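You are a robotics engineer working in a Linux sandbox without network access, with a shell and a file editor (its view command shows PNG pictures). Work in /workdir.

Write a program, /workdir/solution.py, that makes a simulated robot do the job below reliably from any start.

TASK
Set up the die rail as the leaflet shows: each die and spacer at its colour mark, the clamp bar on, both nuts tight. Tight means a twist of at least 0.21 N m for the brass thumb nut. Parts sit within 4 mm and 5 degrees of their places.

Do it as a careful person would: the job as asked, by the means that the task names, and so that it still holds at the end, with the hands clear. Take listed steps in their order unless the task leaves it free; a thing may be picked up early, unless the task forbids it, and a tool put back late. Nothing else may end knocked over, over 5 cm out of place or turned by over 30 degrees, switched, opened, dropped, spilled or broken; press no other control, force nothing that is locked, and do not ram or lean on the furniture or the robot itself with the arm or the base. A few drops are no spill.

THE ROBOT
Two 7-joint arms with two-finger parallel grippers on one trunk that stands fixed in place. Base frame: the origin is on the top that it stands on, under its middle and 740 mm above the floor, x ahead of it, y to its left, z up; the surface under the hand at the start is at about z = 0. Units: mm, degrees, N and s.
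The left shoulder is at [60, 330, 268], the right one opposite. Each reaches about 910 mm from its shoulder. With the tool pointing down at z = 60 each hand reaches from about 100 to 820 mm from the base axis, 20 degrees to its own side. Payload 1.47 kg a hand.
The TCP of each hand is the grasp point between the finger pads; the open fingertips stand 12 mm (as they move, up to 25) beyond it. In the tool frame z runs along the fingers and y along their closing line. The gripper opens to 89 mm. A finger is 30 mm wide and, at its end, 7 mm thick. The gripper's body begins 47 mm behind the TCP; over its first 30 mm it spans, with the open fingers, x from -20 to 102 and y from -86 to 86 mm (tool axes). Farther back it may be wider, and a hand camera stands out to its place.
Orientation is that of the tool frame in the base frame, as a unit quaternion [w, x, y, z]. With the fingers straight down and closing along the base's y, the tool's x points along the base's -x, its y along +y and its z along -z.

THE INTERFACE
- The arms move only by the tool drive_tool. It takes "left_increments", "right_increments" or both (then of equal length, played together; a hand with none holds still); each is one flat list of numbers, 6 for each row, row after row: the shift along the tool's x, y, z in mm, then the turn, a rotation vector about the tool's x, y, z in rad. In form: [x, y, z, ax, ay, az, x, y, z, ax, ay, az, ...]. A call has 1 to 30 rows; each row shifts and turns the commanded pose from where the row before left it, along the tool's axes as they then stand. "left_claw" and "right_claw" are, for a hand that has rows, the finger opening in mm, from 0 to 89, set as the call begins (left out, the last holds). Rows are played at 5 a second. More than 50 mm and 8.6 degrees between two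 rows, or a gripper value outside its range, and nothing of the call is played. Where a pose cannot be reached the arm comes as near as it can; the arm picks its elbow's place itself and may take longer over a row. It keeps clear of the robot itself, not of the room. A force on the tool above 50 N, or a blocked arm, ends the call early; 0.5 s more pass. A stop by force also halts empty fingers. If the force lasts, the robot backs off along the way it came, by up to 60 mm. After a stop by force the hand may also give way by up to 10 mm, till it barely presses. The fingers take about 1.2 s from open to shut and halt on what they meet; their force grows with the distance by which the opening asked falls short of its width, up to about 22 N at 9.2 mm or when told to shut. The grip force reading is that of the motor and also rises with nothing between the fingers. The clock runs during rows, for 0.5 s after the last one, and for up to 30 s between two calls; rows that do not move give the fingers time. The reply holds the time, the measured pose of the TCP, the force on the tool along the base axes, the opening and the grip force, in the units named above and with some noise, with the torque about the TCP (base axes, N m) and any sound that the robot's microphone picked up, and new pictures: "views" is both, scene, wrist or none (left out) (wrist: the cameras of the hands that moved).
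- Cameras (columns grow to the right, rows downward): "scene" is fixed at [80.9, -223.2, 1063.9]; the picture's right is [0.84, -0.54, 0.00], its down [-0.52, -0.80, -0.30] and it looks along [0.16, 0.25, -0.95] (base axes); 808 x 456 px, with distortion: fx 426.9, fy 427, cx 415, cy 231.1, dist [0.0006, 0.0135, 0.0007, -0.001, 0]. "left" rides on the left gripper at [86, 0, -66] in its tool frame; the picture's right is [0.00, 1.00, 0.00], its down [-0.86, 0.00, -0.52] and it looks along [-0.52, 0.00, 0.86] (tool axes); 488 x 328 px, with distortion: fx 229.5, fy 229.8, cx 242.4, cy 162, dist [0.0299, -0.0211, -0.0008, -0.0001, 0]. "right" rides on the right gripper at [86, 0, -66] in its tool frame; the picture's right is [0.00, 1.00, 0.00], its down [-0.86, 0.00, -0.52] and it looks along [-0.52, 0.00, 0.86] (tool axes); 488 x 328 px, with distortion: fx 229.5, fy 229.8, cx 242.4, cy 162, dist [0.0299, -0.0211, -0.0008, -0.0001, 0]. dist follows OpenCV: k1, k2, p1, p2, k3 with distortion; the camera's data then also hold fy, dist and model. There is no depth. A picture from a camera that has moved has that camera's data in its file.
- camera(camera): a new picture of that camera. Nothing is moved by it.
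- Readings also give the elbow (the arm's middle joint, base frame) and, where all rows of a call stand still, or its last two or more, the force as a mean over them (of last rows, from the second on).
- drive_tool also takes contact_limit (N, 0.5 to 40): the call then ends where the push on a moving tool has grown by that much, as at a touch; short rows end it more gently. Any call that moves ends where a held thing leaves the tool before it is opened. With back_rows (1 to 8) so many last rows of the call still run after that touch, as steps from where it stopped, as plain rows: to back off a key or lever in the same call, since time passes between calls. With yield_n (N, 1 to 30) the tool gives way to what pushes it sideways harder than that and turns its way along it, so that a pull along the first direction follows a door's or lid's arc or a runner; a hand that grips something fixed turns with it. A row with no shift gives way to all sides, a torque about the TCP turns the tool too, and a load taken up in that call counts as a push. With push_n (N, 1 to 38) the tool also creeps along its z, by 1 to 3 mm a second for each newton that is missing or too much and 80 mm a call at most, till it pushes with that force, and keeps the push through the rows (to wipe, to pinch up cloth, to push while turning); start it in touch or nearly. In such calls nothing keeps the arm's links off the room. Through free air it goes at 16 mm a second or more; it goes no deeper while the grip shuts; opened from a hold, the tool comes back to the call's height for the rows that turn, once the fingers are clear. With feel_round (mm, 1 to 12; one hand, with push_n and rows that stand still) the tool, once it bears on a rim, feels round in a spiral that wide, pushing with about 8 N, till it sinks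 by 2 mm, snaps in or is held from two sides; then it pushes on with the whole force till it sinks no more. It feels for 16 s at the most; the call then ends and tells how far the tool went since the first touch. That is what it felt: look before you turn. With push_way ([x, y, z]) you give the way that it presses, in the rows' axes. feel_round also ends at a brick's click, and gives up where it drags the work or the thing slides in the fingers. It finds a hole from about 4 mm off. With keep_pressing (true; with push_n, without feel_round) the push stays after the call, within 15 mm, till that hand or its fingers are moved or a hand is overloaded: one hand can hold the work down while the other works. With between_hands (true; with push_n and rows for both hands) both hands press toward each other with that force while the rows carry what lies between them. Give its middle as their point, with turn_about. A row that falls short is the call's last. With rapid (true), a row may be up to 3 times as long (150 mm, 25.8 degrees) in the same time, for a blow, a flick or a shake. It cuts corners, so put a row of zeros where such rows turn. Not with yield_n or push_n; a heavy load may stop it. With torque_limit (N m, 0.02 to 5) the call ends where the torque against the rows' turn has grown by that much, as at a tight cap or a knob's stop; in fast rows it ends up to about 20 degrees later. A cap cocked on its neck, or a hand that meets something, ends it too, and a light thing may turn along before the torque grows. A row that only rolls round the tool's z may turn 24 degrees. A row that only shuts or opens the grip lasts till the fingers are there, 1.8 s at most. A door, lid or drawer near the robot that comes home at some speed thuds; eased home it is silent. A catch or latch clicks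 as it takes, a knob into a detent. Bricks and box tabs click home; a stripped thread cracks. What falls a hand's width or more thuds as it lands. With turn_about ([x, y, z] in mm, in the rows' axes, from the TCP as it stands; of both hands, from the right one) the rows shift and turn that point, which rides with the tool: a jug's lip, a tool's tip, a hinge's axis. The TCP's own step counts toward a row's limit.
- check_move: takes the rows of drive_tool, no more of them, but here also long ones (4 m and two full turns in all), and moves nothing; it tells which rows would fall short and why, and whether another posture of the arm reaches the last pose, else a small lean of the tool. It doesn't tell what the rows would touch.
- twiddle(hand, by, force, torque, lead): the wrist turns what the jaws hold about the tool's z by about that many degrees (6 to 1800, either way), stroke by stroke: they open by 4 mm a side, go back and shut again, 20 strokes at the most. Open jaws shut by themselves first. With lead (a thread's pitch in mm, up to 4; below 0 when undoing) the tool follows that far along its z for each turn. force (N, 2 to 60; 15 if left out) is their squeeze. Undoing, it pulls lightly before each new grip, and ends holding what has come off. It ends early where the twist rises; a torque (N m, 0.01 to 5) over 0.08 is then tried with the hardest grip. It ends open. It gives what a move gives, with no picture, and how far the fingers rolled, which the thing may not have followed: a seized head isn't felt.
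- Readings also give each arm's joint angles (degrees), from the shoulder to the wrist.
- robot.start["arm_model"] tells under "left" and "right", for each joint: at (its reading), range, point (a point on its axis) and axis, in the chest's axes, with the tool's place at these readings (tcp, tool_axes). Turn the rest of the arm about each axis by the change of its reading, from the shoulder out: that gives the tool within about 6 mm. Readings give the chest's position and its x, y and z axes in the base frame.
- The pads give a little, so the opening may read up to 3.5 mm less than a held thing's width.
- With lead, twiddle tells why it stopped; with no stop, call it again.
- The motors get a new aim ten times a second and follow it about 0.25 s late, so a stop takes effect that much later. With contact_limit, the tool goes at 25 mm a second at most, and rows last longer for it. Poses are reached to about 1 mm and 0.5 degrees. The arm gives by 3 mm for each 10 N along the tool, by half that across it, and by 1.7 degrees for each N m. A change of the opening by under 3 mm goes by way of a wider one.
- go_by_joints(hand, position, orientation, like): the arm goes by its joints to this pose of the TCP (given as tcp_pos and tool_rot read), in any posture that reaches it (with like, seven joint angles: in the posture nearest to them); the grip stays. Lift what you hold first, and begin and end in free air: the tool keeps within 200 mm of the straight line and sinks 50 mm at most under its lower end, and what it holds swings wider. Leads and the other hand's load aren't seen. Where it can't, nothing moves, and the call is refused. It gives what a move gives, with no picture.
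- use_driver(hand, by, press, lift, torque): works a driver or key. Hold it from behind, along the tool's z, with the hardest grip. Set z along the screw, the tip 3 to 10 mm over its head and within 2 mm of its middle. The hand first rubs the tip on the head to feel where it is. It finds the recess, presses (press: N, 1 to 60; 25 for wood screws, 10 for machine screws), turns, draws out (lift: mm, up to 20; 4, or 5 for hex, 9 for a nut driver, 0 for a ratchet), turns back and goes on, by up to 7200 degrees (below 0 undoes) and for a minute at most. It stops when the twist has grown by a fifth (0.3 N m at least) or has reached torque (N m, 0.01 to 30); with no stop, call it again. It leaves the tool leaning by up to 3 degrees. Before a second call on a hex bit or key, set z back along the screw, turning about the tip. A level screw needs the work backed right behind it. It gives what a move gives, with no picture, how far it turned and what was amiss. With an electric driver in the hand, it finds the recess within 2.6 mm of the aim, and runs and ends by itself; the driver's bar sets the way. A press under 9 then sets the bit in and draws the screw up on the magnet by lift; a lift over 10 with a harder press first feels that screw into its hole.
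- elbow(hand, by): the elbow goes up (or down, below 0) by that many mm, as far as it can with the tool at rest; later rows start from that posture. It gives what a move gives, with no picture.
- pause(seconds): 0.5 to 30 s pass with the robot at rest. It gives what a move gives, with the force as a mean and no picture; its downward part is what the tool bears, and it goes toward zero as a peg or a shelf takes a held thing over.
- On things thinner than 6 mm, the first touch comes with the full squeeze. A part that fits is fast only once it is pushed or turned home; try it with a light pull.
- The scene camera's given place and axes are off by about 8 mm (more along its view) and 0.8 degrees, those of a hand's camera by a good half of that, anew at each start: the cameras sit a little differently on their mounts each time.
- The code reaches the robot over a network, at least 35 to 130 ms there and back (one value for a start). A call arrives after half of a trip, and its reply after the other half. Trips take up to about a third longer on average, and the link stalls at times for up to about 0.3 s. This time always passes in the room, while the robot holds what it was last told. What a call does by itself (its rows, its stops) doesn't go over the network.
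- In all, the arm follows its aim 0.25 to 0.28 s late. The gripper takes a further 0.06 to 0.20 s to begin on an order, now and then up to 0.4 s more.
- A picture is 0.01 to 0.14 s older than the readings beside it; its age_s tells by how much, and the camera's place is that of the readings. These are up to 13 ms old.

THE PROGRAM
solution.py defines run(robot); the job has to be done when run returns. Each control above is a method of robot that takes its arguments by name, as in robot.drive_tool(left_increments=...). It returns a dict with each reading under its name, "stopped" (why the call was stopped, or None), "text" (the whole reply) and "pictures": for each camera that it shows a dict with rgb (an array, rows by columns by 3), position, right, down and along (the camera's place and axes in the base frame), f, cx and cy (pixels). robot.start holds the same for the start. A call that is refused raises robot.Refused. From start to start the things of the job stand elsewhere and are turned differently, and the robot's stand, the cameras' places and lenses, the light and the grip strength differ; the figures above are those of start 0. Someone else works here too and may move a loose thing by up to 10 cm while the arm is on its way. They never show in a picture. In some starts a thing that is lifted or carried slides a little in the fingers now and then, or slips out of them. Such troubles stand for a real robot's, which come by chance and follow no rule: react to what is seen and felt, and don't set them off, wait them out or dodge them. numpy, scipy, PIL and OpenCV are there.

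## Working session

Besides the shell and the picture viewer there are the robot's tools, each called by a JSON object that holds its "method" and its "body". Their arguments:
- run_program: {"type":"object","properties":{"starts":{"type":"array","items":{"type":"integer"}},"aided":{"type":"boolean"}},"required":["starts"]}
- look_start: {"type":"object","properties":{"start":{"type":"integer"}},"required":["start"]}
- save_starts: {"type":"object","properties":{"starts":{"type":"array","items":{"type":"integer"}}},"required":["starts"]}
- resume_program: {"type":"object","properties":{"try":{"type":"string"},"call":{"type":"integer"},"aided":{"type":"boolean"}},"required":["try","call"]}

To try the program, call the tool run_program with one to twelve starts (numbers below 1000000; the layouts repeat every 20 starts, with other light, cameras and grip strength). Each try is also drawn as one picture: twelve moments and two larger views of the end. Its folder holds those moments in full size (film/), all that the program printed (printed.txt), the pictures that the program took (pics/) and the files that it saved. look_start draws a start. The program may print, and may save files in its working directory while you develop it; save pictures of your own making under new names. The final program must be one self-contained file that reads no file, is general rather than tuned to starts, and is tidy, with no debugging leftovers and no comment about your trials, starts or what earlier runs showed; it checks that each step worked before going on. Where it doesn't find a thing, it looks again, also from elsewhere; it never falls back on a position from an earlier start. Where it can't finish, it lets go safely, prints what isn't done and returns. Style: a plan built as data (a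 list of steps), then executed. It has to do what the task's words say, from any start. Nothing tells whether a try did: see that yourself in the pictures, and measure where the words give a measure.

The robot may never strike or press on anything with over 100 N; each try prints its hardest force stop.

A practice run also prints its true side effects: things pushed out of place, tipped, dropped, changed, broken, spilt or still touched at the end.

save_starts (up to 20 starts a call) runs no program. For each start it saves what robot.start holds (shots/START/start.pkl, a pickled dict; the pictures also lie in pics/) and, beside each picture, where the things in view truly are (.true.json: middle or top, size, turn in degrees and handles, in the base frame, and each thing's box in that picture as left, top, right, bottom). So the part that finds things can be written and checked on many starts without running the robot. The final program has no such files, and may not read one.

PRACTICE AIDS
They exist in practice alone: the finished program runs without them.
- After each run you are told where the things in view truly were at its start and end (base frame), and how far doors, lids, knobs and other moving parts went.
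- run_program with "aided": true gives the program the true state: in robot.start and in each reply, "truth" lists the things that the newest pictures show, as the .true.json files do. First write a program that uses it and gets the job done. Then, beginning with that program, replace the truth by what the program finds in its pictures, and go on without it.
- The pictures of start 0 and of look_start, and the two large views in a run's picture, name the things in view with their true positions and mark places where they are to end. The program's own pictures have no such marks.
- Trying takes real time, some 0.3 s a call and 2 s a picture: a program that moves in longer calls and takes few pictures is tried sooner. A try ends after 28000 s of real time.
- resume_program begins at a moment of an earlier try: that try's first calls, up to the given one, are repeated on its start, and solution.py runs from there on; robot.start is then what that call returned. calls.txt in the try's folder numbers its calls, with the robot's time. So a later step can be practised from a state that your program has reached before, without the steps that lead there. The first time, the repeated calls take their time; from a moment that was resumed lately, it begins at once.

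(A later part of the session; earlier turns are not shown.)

View /workdir/view/sc0.png

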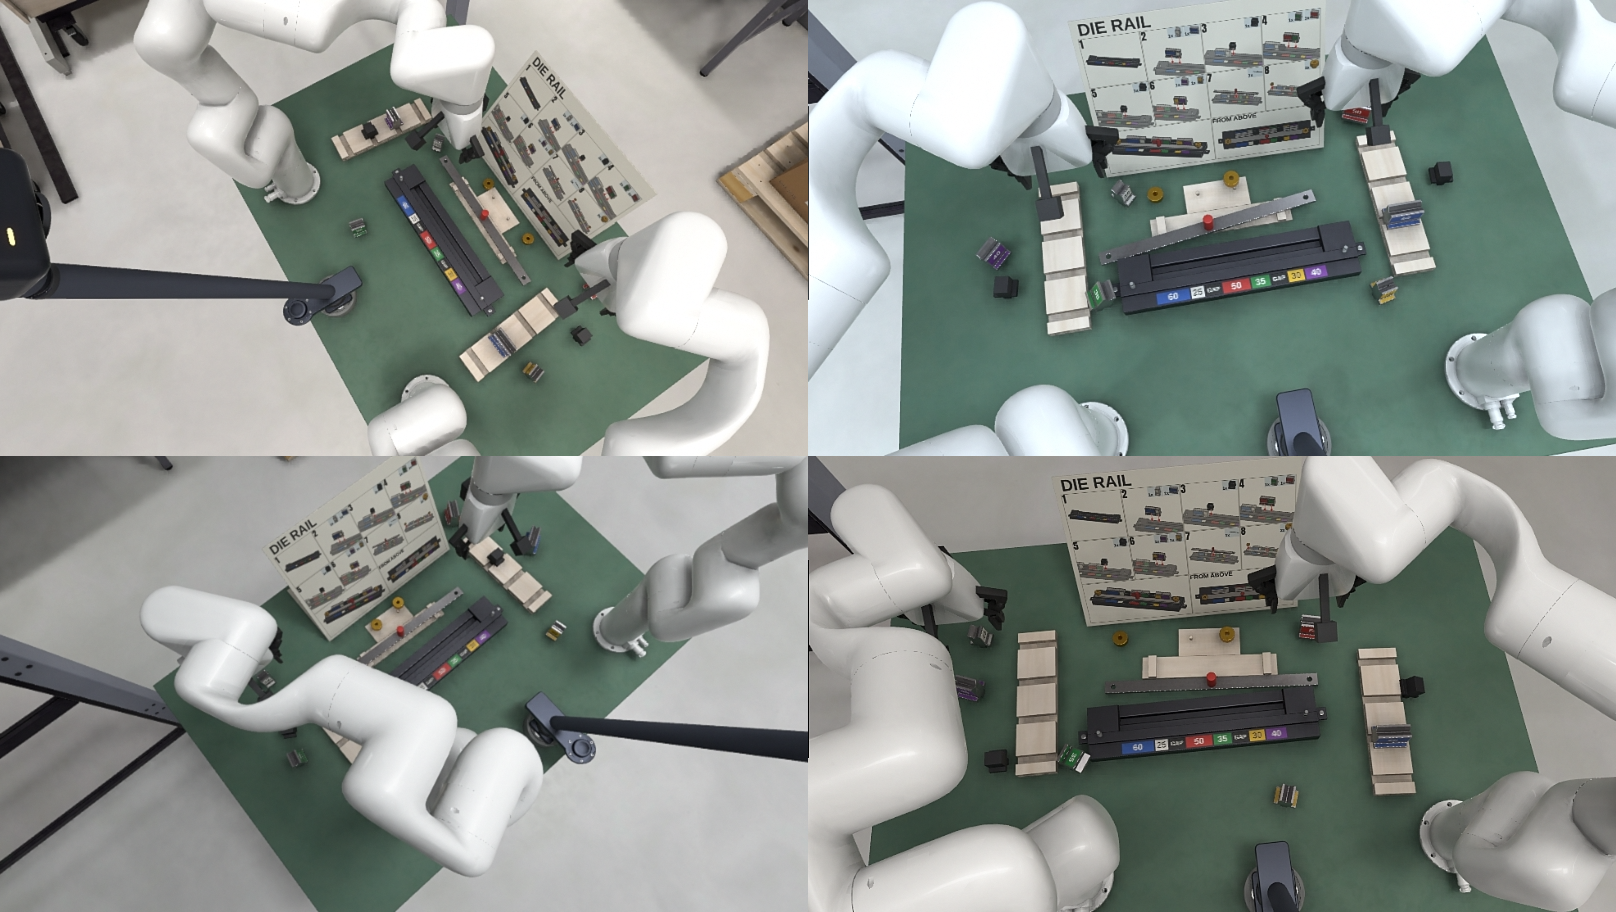

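View /workdir/view/sc3.png

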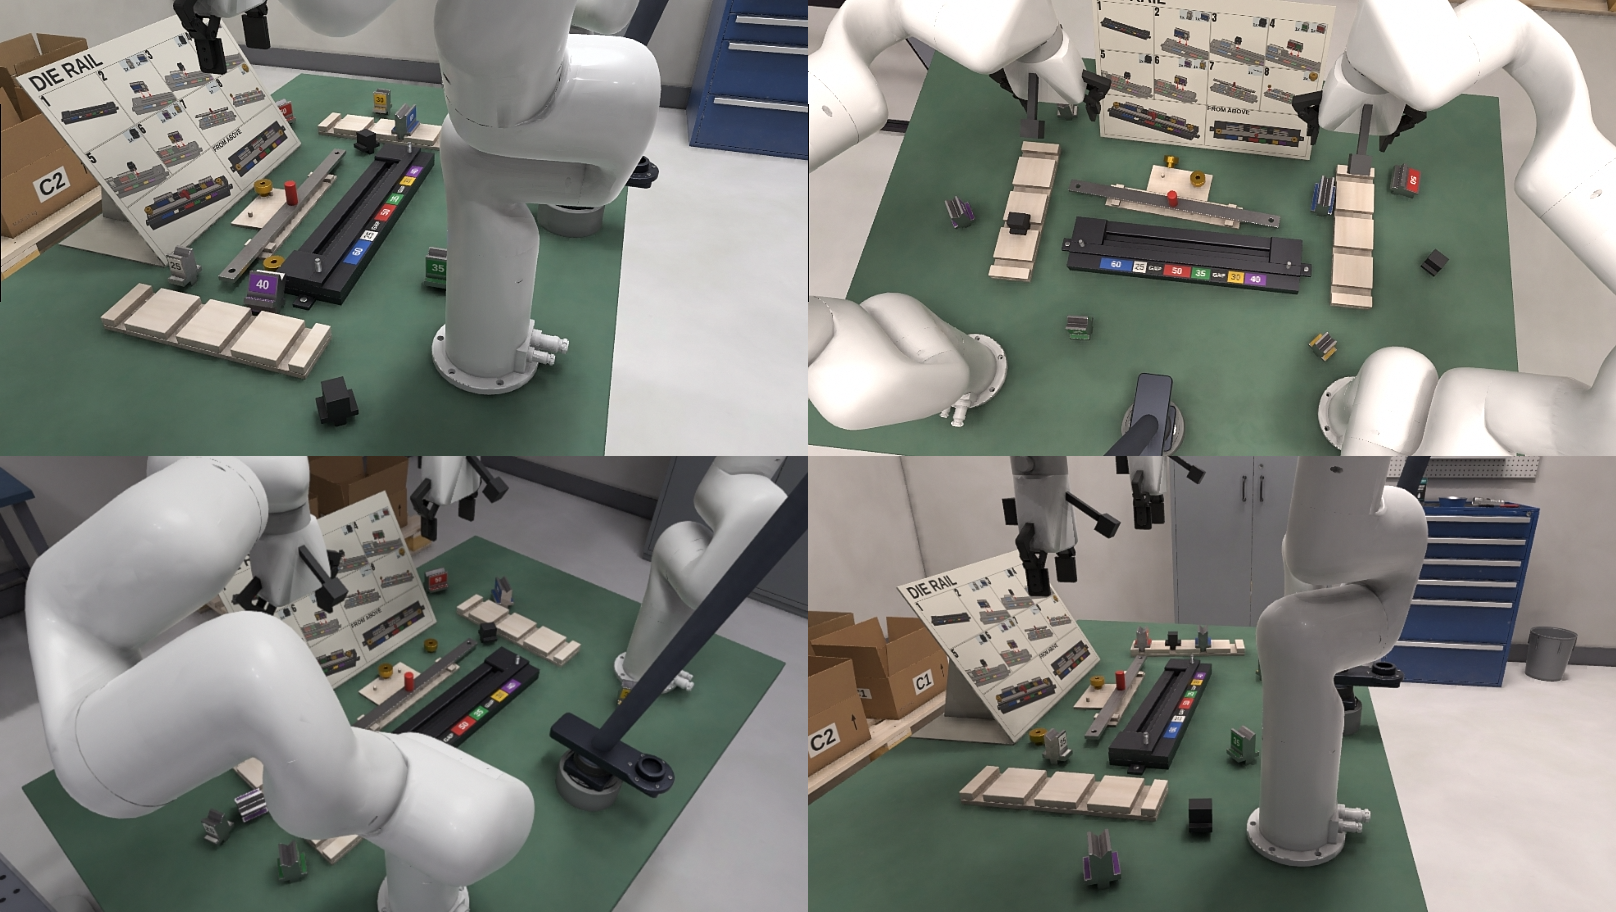

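```bash
cd /workdir; cat > solution.py <<'EOF'
import numpy as np, pickle, os, sys
from scipy.spatial.transform import Rotation as Rot
DOWN=np.diag([-1.,1,-1])
def pose(r,h):
    q=r[h+'_tool_rot']
    return np.array(r[h+'_tcp_pos'],float), Rot.from_quat([q[1],q[2],q[3],q[0]]).as_matrix()
def ori(yaw=0,pitch=0):
    return Rot.from_euler('z',yaw,degrees=True).as_matrix()@Rot.from_euler('y',-pitch,degrees=True).as_matrix()@DOWN
def run(robot):
    print(os.getcwd(), os.listdir('.'), sys.version, os.path.exists('/workdir/shots'), os.cpu_count())
    print([a for a in dir(robot)])
    st={'r':robot.start}
    def go(h,p,R,views=None,claw=None):
        p0,R0=pose(st['r'],h)
        rv=Rot.from_matrix(R0.T@R).as_rotvec()
        n=int(max(1,np.ceil(np.linalg.norm(p-p0)/40),np.ceil(np.degrees(np.linalg.norm(rv))/8)))
        rows=[];Rc=R0
        for i in range(n):
            rows+=list(Rc.T@(p-p0)/n)+list(rv/n); Rc=Rc@Rot.from_rotvec(rv/n).as_matrix()
        kw={h+'_increments':[float(v) for v in rows]}
        if claw is not None: kw[h+'_claw']=claw
        r=robot.drive_tool(**kw); st['r']=r
        p1,R1=pose(r,h)
        print(r['t'],h,p.round(1),(p1-p).round(1),np.degrees(Rot.from_matrix(R.T@R1).as_rotvec()).round(2),r['stopped'],r[h+'_joint angles'])
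        return r
    def look(h,c,yaw,pitch):
        R=ori(yaw,pitch)
        p=np.array(c,float)-R@np.array([86,0,-66.])
        go(h,p,R)
        r=robot.camera(camera=h)
        return r
    go('right',np.array([350,-450,364.]),DOWN)
    r=look('left',[340,-10,330],0,27)
    print(r['text']); print(r.keys())
    for y in (110,0,-120):
        look('left',[490,y,280],0,20)
    for y in (-120,0,110):
        look('left',[430,y,190],0,20)
    look('left',[330,0,330],0,-25)
    for y in (130,-20,-170):
        look('left',[270,y,170],0,-10)
    look('left',[200,120,250],0,-31)
    look('left',[260,345,170],0,0)
    look('left',[370,220,160],0,0)
    print(r['text'])
EOF
```

```text
(no output)
```

{"method": "run_program", "body": {"starts": [0], "aided": true}}

```text
start 0: the program ran to its end; ended at 27 s after 29 calls; force stops 0; side effects: none; picture: runs/003_start0/film.png
truly, at the start (base frame, mm): green-marked die middle [136.0, 125.0, 26.0], turned 169.0 degrees; gap spacer middle [302.0, 349.0, 30.0], turned -94.0 degrees; purple-marked die middle [377.0, 343.0, 36.0], turned -94.0 degrees; white-marked die middle [446.0, 220.0, 26.0], turned -54.0 degrees; yellow-marked die middle [308.0, -404.0, 26.0], turned 15.0 degrees; blue-marked die middle [285.0, -309.0, 36.0], turned -86.0 degrees; gap spacer middle [459.0, -400.0, 20.0], turned -177.0 degrees; red-marked die middle [562.0, -326.0, 26.0], turned -180.0 degrees; clamp bar middle [429.0, -23.0, 36.0], turned -92.0 degrees; brass thumb nut middle [496.0, 48.0, 11.0], turned 37.0 degrees; brass thumb nut middle [495.0, -133.0, 11.0], turned -1.0 degrees; bar rest middle [458.0, -24.0, 8.0], turned -92.0 degrees; leaflet middle [629.0, -10.0, 133.0], turned -90.0 degrees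; die block middle [322.0, -307.0, 10.0], turned -86.0 degrees; die block middle [339.0, 346.0, 10.0], turned -94.0 degrees
truly, at the end (base frame, mm): green-marked die middle [136.0, 125.0, 26.0], turned 169.0 degrees; gap spacer middle [302.0, 349.0, 30.0], turned -94.0 degrees; purple-marked die middle [377.0, 343.0, 36.0], turned -94.0 degrees; white-marked die middle [446.0, 220.0, 26.0], turned -54.0 degrees; yellow-marked die middle [308.0, -404.0, 26.0], turned 15.0 degrees; blue-marked die middle [285.0, -309.0, 36.0], turned -86.0 degrees; gap spacer middle [459.0, -400.0, 20.0], turned -177.0 degrees; red-marked die middle [562.0, -326.0, 26.0], turned -180.0 degrees; clamp bar middle [429.0, -23.0, 36.0], turned -92.0 degrees; brass thumb nut middle [496.0, 48.0, 11.0], turned 37.0 degrees; brass thumb nut middle [495.0, -133.0, 11.0], turned -1.0 degrees; die block middle [339.0, 346.0, 10.0], turned -94.0 degrees; bar rest middle [458.0, -24.0, 8.0], turned -92.0 degrees; leaflet middle [629.0, -10.0, 133.0], turned -90.0 degrees; die block middle [322.0, -307.0, 10.0], turned -86.0 degrees
/workdir/runs/003_start0 ['.link', 'solution.py', 'printed.txt', 'pics'] 3.13.15 (main, Aug  5 2026, 12:25:43) [GCC 15.3.0] True 2
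['Refused', '__class__', '__delattr__', '__dict__', '__dir__', '__doc__', '__eq__', '__firstlineno__', '__format__', '__ge__', '__getattr__', '__getattribute__', '__getstate__', '__gt__', '__hash__', '__init__', '__init_subclass__', '__le__', '__lt__', '__module__', '__ne__', '__new__', '__reduce__', '__reduce_ex__', '__repr__', '__setattr__', '__sizeof__', '__static_attributes__', '__str__', '__subclasshook__', '__weakref__', '_answer', '_n', 'start']
1.6 right [ 350. -450.  364.] [-0.6  1.1  1.3] [-0.23  0.    0.  ] None [68.9, -66.2, -42.5, 118.4, -42.3, 113.6, -151.5]
3.9 left [446.6 -10.  310.2] [ 0.7 -0.4 -1.2] [ 0.11 -0.07 -0.03] None [49.2, -6.6, -0.7, 118.1, -25.3, 52.6, -118.9]
taken
dict_keys(['stopped', 'text', 'taken', 'truth', 'pictures'])
5.5 left [593.4 110.  247.4] [ 0.5 -0.3  1.1] [-0.07  0.08  0.25] None [36.5, 7.7, -12.3, 110.6, -9.4, 44.1, -149.9]
6.9 left [593.4   0.  247.4] [ 0.2  1.8 -0.3] [-0.04 -0.04 -0.23] None [41.7, 17.9, -7.8, 96.7, -11.7, 49.5, -138.9]
8.3 left [ 593.4 -120.   247.4] [0.7 0.9 1.2] [-0.17 -0.04 -0.32] None [49.1, 35.2, -7.6, 70.2, -10.8, 60.6, -132.1]
10.3 left [ 533.4 -120.   157.4] [-1.3 -1.   0.1] [ 0.15 -0.04  0.21] None [53.4, 29.9, -7.2, 93.2, -15.8, 44.3, -122.6]
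11.8 left [533.4   0.  157.4] [ 0.9 -2.1  1.5] [ 0.31 -0.15  0.41] None [48.3, 15.5, -11.0, 115.2, -16.2, 34.5, -130.2]
13.1 left [533.4 110.  157.4] [-0.1  1.5  0.5] [-0.13  0.19 -0.09] None [40.3, 5.0, -13.7, 129.7, -16.2, 28.7, -140.0]
15.1 left [380.    0.  233.8] [-2.1 -2.  -0.5] [ 0.02 -0.18 -0.11] None [41.8, 13.3, -3.9, 98.9, 15.8, 88.0, -145.4]
16.7 left [343.2 130.   90.1] [ 0.8 -1.5 -0.3] [0.11 0.44 0.01] None [38.5, -3.3, -6.1, 144.6, 7.2, 47.7, -152.8]
18.2 left [343.2 -20.   90.1] [-0.2  2.3 -1.3] [-0.33 -0.24 -0.14] None [51.1, 12.4, -3.2, 125.3, 10.2, 49.7, -138.9]
20.4 left [ 343.2 -170.    90.1] [1.6 2.9 1.1] [ 0.12  0.1  -0.1 ] None [57.2, 32.1, 0.0, 95.2, 10.1, 58.5, -128.4]
23.4 left [239.7 120.  149.1] [-1.6 -1.7  0.3] [ 0.08 -0.04  0.14] None [39.7, -10.9, -4.0, 142.6, 17.5, 74.8, -152.7]
25.5 left [346. 345. 104.] [ 2.6  0.5 -1.1] [0.23 0.   0.  ] None [19.8, -25.8, -25.2, 162.4, -15.6, 42.3, -171.6]
27.1 left [456. 220.  94.] [-0.3  0.6 -1.2] [-0.23  0.23 -0.11] None [33.6, 1.8, -18.1, 139.7, 0.6, 38.9, -164.9]
taken
```

```bash
cd /workdir; ls runs/003_start0 runs/003_start0/pics; head -c 1500 runs/003_start0/calls.txt; cat > mont.py <<'EOF'
import sys, cv2, numpy as np
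def mont(out, files, cols=2, scale=1.0, rot=True):
    ims=[]
    for f in files:
        im=cv2.imread(f) if isinstance(f,str) else f
        if rot: im=im[::-1,::-1]
        ims.append(cv2.resize(im,None,fx=scale,fy=scale,interpolation=cv2.INTER_CUBIC))
    while len(ims)%cols: ims.append(np.zeros_like(ims[0]))
    cv2.imwrite(out,np.vstack([np.hstack(ims[i:i+cols]) for i in range(0,len(ims),cols)]))
if __name__=='__main__':
    mont(sys.argv[1],sys.argv[4:],int(sys.argv[2]),float(sys.argv[3]))
EOF
F=($(ls runs/003_start0/pics/*left.png)); echo ${F[@]}; python3 mont.py view/a.png 2 1.8 ${F[@]:0:4};  python3 mont.py view/b.png 2 1.8 ${F[@]:4:4};  python3 mont.py view/c.png 2 1.8 ${F[@]:8:4}; python3 mont.py view/d.png 2 1.8 ${F[@]:12:4}
```

```text
runs/003_start0:
calls.txt
film
film.png
pics
printed.txt
solution.py

runs/003_start0/pics:
000_left.json
000_left.png
000_right.json
000_right.png
000_scene.json
000_scene.png
003_left.json
003_left.png
006_left.json
006_left.png
008_left.json
008_left.png
010_left.json
010_left.png
012_left.json
012_left.png
015_left.json
015_left.png
017_left.json
017_left.png
019_left.json
019_left.png
021_left.json
021_left.png
024_left.json
024_left.png
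026_left.json
026_left.png
029_left.json
029_left.png
031_left.json
031_left.png
033_left.json
033_left.png
1 1.6 s drive_tool
2 3.9 s drive_tool
3 3.9 s camera
4 5.5 s drive_tool
5 5.6 s camera
6 6.9 s drive_tool
7 7.0 s camera
8 8.3 s drive_tool
9 8.4 s camera
10 10.3 s drive_tool
11 10.4 s camera
12 11.8 s drive_tool
13 11.9 s camera
14 13.1 s drive_tool
15 13.1 s camera
16 15.1 s drive_tool
17 15.1 s camera
18 16.7 s drive_tool
19 16.8 s camera
20 18.2 s drive_tool
21 18.3 s camera
22 20.4 s drive_tool
23 20.5 s camera
24 23.4 s drive_tool
25 23.5 s camera
26 25.5 s drive_tool
27 25.6 s camera
28 27.1 s drive_tool
29 27.2 s camera
runs/003_start0/pics/000_left.png runs/003_start0/pics/003_left.png runs/003_start0/pics/006_left.png runs/003_start0/pics/008_left.png runs/003_start0/pics/010_left.png runs/003_start0/pics/012_left.png runs/003_start0/pics/015_left.png runs/003_start0/pics/017_left.png runs/003_start0/pics/019_left.png runs/003_start0/pics/021_left.png runs/003_start0/pics/024_left.png runs/003_start0/pics/026_left.png runs/003_start0/pics/029_left.png runs/003_start0/pics/031_left.png runs/003_start0/pics/033_left.png
```

View /workdir/view/a.png

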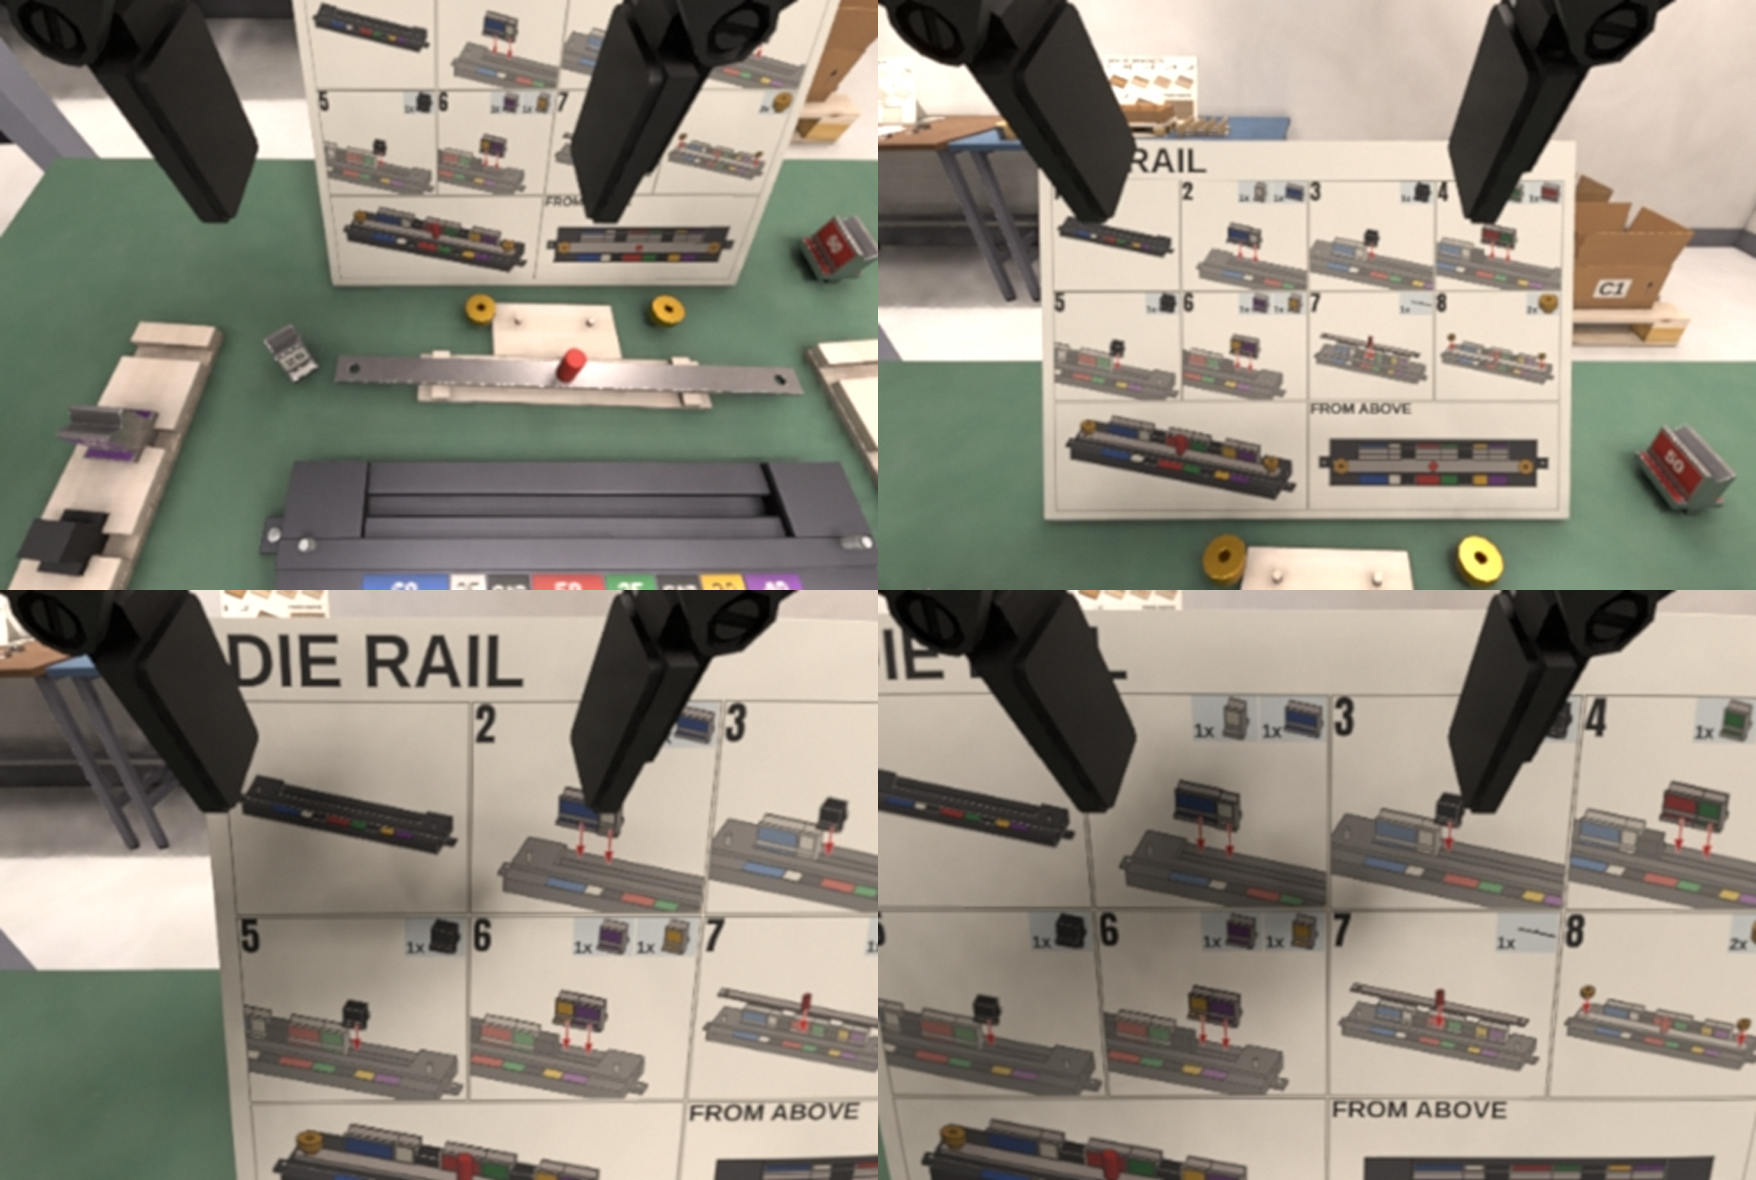

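View /workdir/view/b.png

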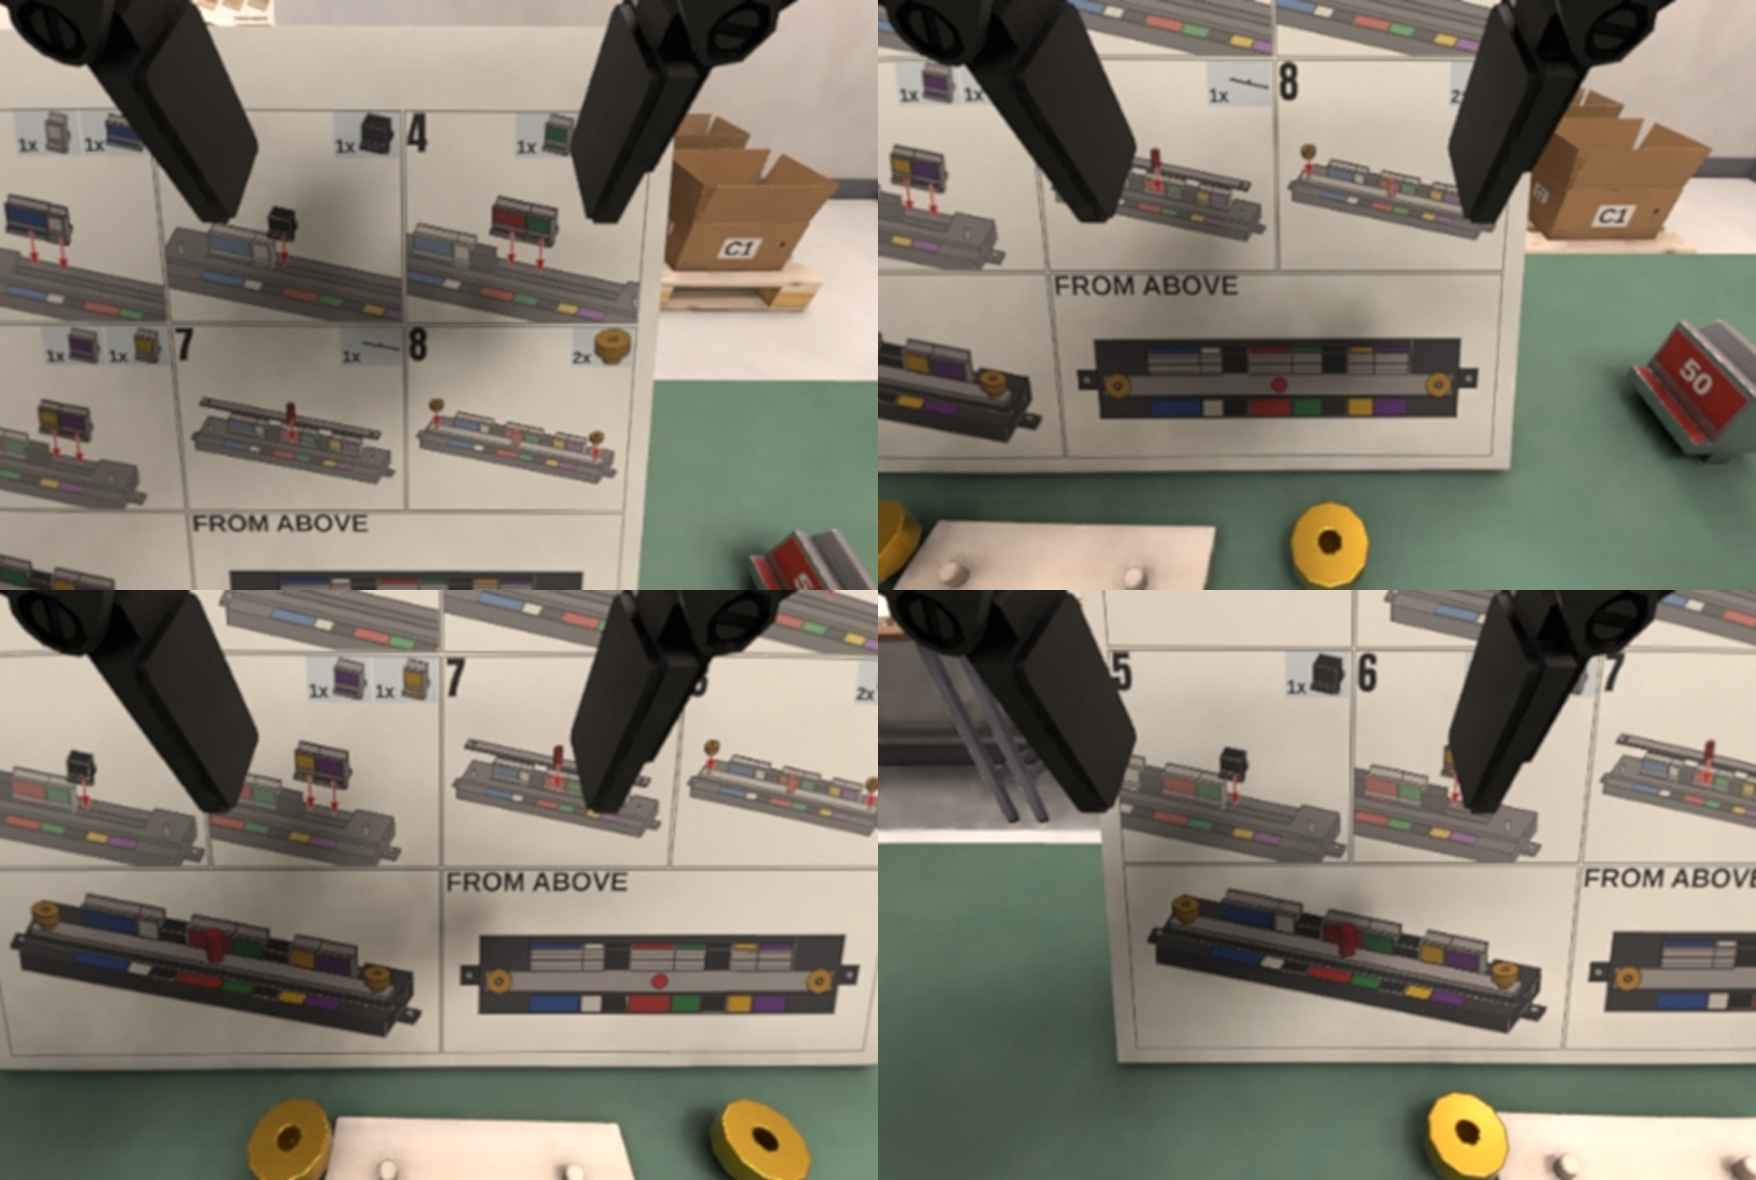

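View /workdir/view/c.png

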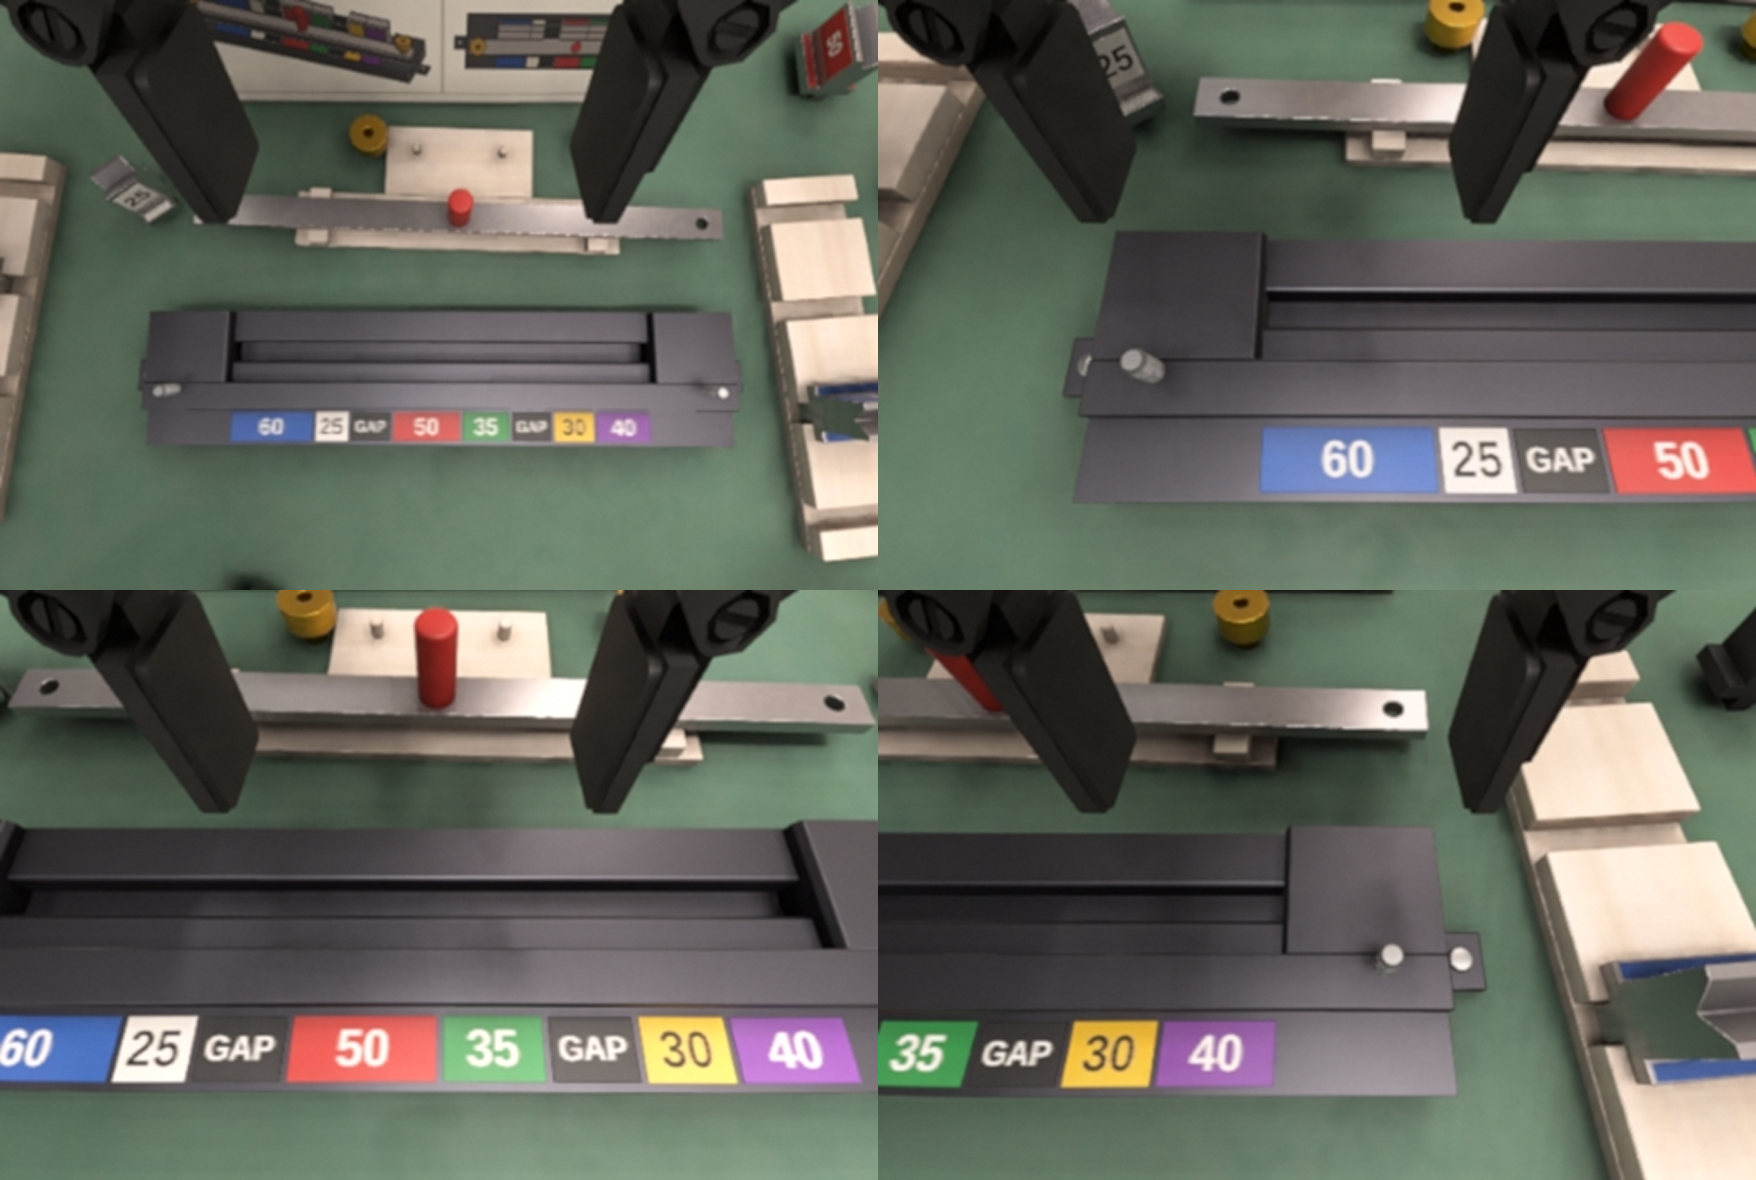

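View /workdir/view/d.png

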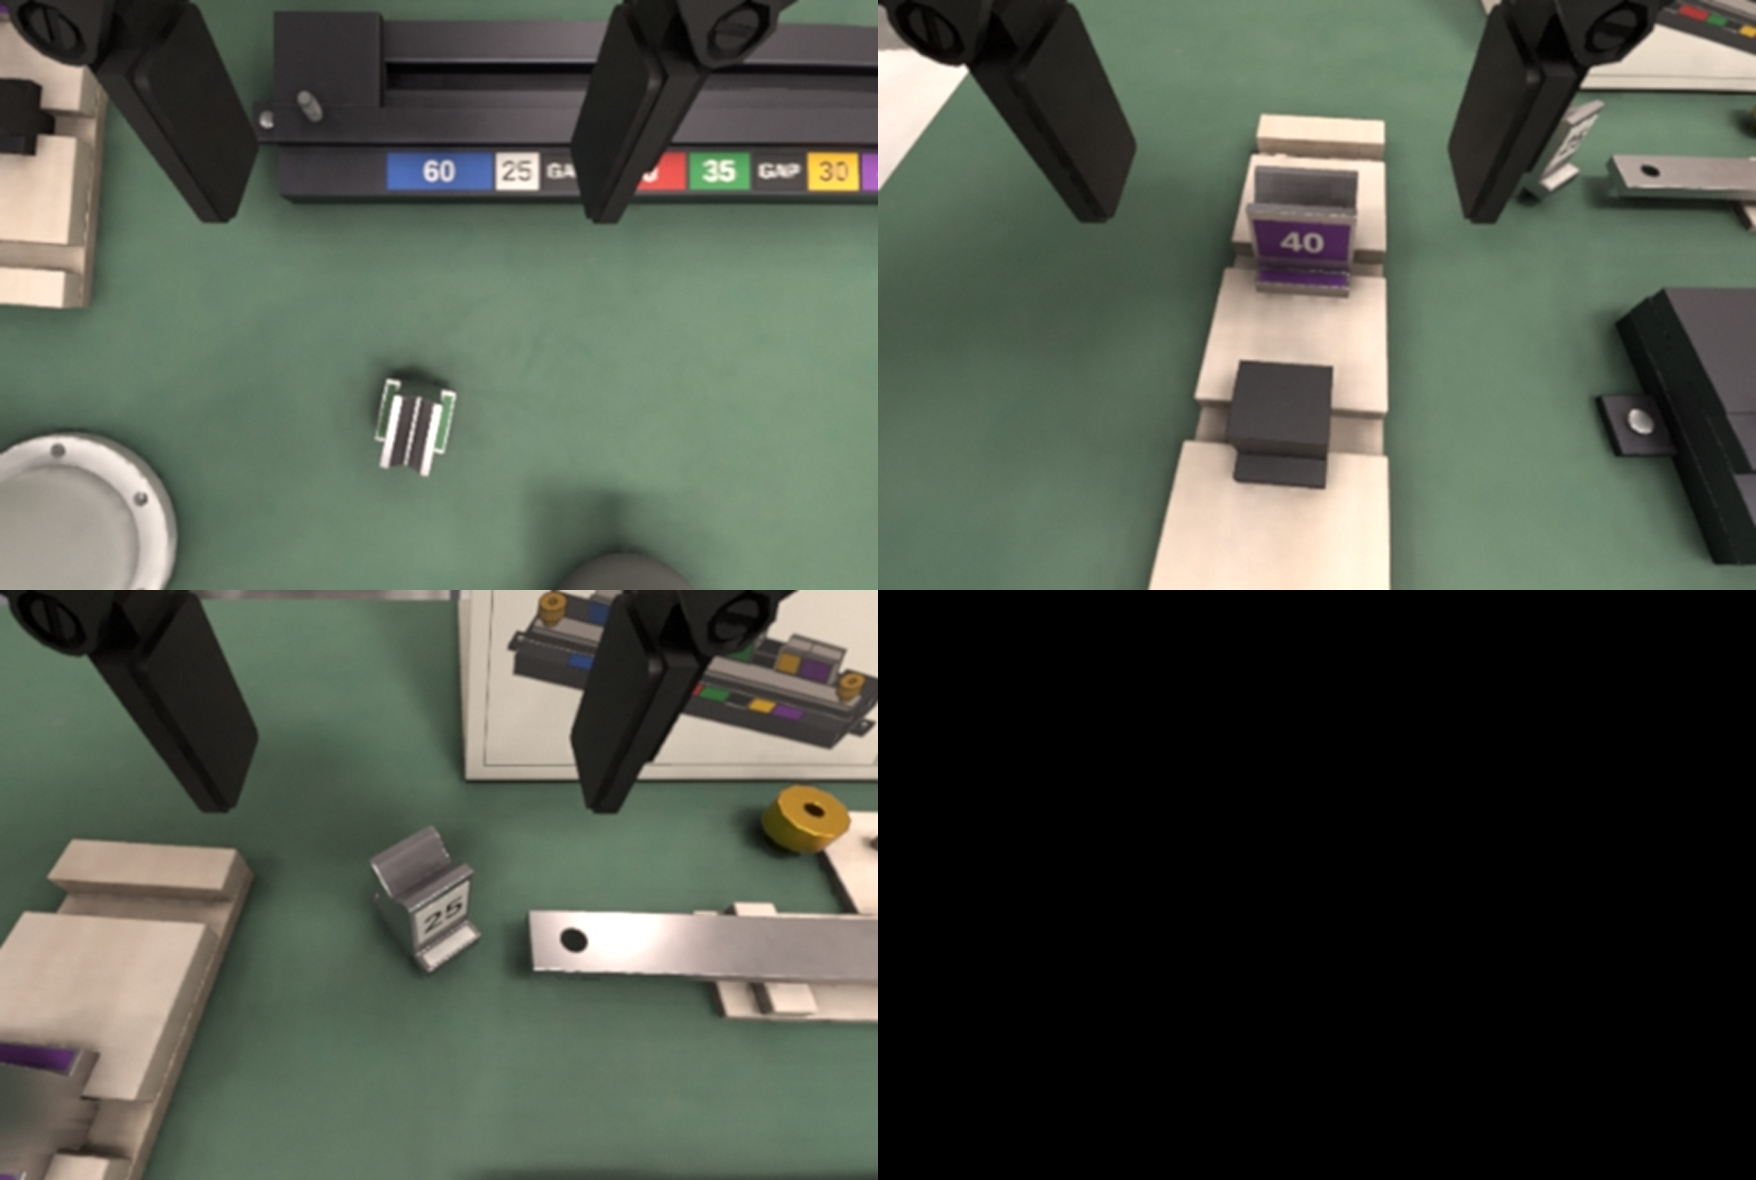

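View /workdir/runs/003_start0/film.png

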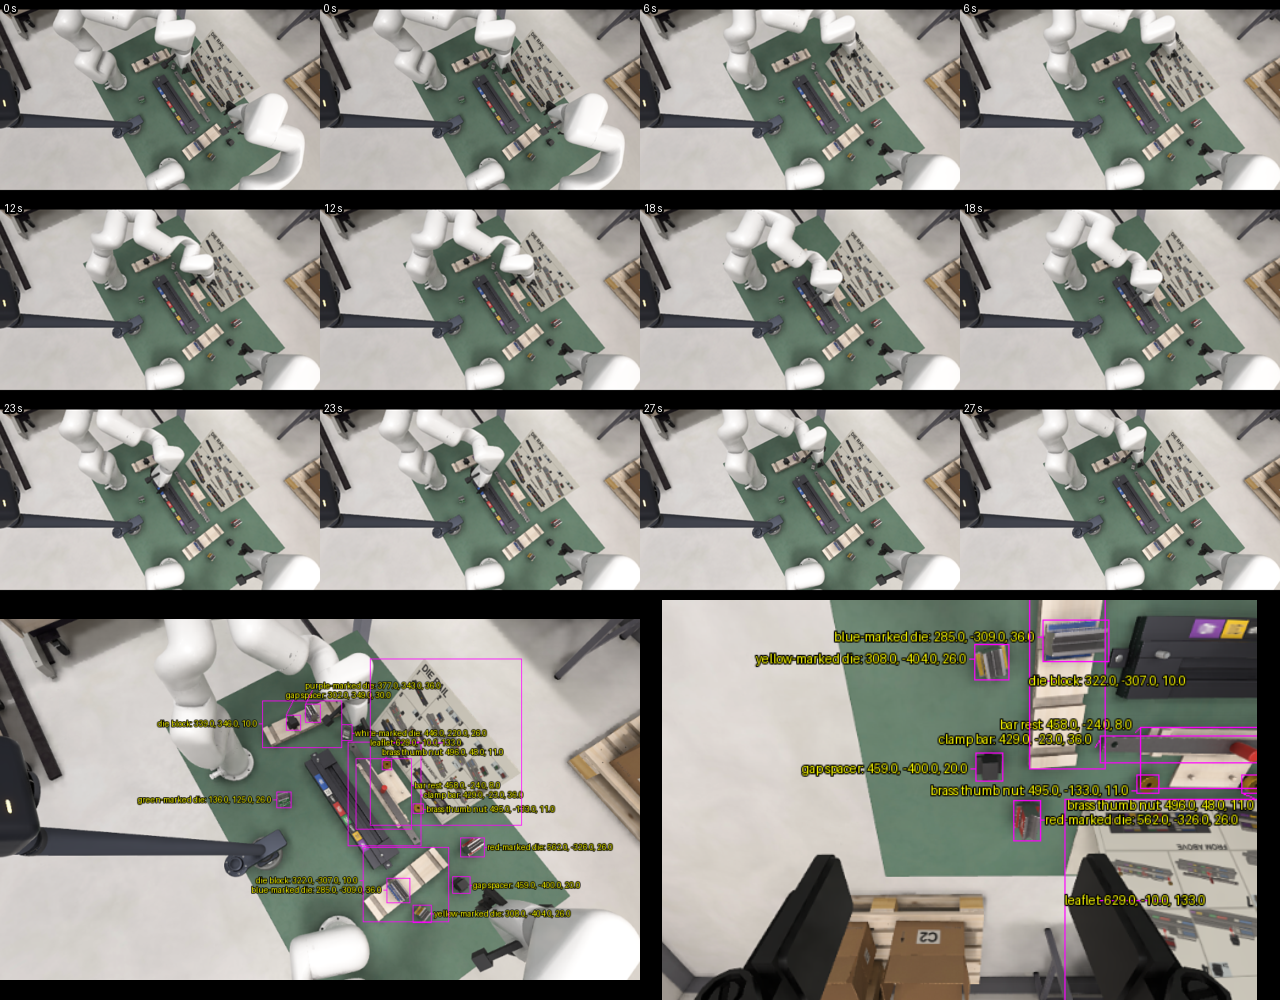

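```bash
cd /workdir; cat > dev.py <<'EOF'
import numpy as np, pickle, os, sys, time
from scipy.spatial.transform import Rotation as Rot
DOWN=np.diag([-1.,1,-1])
def pose(r,h):
    q=r[h+'_tool_rot']
    return np.array(r[h+'_tcp_pos'],float), Rot.from_quat([q[1],q[2],q[3],q[0]]).as_matrix()
def Rz(a): return Rot.from_euler('z',a,degrees=True).as_matrix()
def Ry(a): return Rot.from_euler('y',a,degrees=True).as_matrix()
def Rx(a): return Rot.from_euler('x',a,degrees=True).as_matrix()
def ori(yaw=0,pitch=0,roll=0):
    return Rz(yaw)@Ry(-pitch)@Rx(roll)@DOWN
CAMP=np.array([86.6,0,-66.2]); ALONG=np.array([-0.5165,0,0.8563])
class Dev:
    def __init__(s,robot):
        s.robot=robot; s.r=robot.start; s.shots=[]; s.log=open('log.txt','w')
    def p(s,*a): print(*a,file=s.log,flush=True)
    def drive(s,h,rows,claw=None,**kw):
        kw[h+'_increments']=[float(v) for v in np.ravel(rows)]
        if claw is not None: kw[h+'_claw']=float(claw)
        s.r=s.robot.drive_tool(**kw); return s.r
    def go(s,h,p,R,claw=None,step=40,still=1,**kw):
        p=np.array(p,float)
        p0,R0=pose(s.r,h)
        rv=Rot.from_matrix(R0.T@R).as_rotvec()
        n=int(max(1,np.ceil(np.linalg.norm(p-p0)/step),np.ceil(np.degrees(np.linalg.norm(rv))/8)))
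        rows=[];Rc=R0
        for i in range(n):
            rows.append(list(Rc.T@(p-p0)/n)+list(rv/n)); Rc=Rc@Rot.from_rotvec(rv/n).as_matrix()
        rows+=[[0]*6]*still
        for i in range(0,len(rows),30):
            r=s.drive(h,rows[i:i+30],claw,**kw)
            if r['stopped']: break
        p1,R1=pose(r,h)
        s.p(r['t'],h,p.round(1),(p1-p).round(1),np.degrees(Rot.from_matrix(R.T@R1).as_rotvec()).round(2),r['stopped'],r[h+'_joint angles'],r[h+'_ft_force'],r[h+'_grip_width'])
        return r
    def snap(s,h,tag='',who=None):
        r=s.robot.camera(camera=h)
        s.shots.append(dict(tag=tag,cam=h,pic=r['pictures'][h],read={k:v for k,v in s.r.items() if k not in('pictures','arm_model')},truth=r.get('truth')))
        pickle.dump(s.shots,open('shots.pkl','wb'))
    def look(s,h,tgt,dist,yaw,pitch,tag='',roll=0):
        R=ori(yaw,pitch,roll)
        d=R@(Ry(6)@ALONG)
        c=np.array(tgt,float)-d*dist
        s.go(h,c-R@CAMP,R,still=2); s.snap(h,tag)
EOF
cat > solution.py <<'EOF'
import sys; sys.path.insert(0,'/workdir')
from dev import *
def run(robot):
    t0=time.time()
    d=Dev(robot); h='left'
    d.go('right',[350,-450,364.],DOWN)
    r=d.go(h,[350,0,250],DOWN,still=0); d.p(r['text'])
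    for i in range(5):
        r=d.drive(h,[0]*6); d.p('still',r['t'],r[h+'_tcp_pos'],r[h+'_tool_rot'])
    for i in range(6):
        r=d.drive(h,[0.5,0,0,0,0,0]); d.p('x-.5',r['t'],r[h+'_tcp_pos'],r[h+'_tool_rot'])
    for i in range(6):
        r=d.drive(h,[-0.5,0,0,0,0,0]); d.p('x+.5',r['t'],r[h+'_tcp_pos'],r[h+'_tool_rot'])
    for k in (1,-1,1,-1):
        r=d.drive(h,[0,40*k,0,0,0,0]*3); d.p('y120',r['t'],r[h+'_tcp_pos'],r[h+'_tool_rot'])
        r=robot.pause(seconds=0.5); d.p('pause',r['t'],r[h+'_tcp_pos'],r[h+'_tool_rot'])
    r=robot.check_move(left_increments=[0,0,0,0,0,1.5]); d.p(r)
    r=robot.check_move(left_increments=[0,0,0,0,0,-1.5]); d.p(r)
    r=robot.check_move(left_increments=[0,-500,0,0,0,0,0,-100,0,0,0,0]); d.p(r)
    d.p('time',time.time()-t0)
    c=np.array([310,-5,30.])
    d.look(h,c,330,0,-20,'rail')
    for y in (150,0,-150): d.look(h,c+[0,y,0],190,0,10,'rail')
    for y in (-150,0,150): d.look(h,c+[0,y,0],170,0,-24,'rail')
    d.look(h,c+[0,170,0],170,-45,0,'rail')
    d.look(h,c+[0,170,0],170,-90,0,'rail')
    d.look(h,c+[0,170,0],200,-90,25,'rail')
    d.look(h,c+[0,0,0],250,-90,0,'rail')
    d.look(h,c+[0,-160,0],170,-90,0,'rail')
    d.look(h,c+[0,-100,0],250,-135,0,'rail')
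    d.look(h,c+[0,-150,0],190,-180,0,'rail')
    d.look(h,c+[0,0,0],250,-180,0,'rail')
    d.look(h,c+[0,150,0],190,-180,0,'rail')
    d.look(h,c+[0,150,0],190,-225,0,'rail')
    d.look(h,c+[0,150,0],190,-270,0,'rail')
    d.p('time',time.time()-t0)
    for tag,c in (('purple',[377,343,36]),('spacer',[302,349,30])):
        for yaw,pitch in ((-270,20),(-225,0),(-180,0),(-90,20),(-45,0),(0,-25),(0,15))[::1 if tag=='purple' else -1]:
            d.look(h,c,150,yaw,pitch,tag)
    d.p('time',time.time()-t0)
EOF
```

```text
(no output)
```

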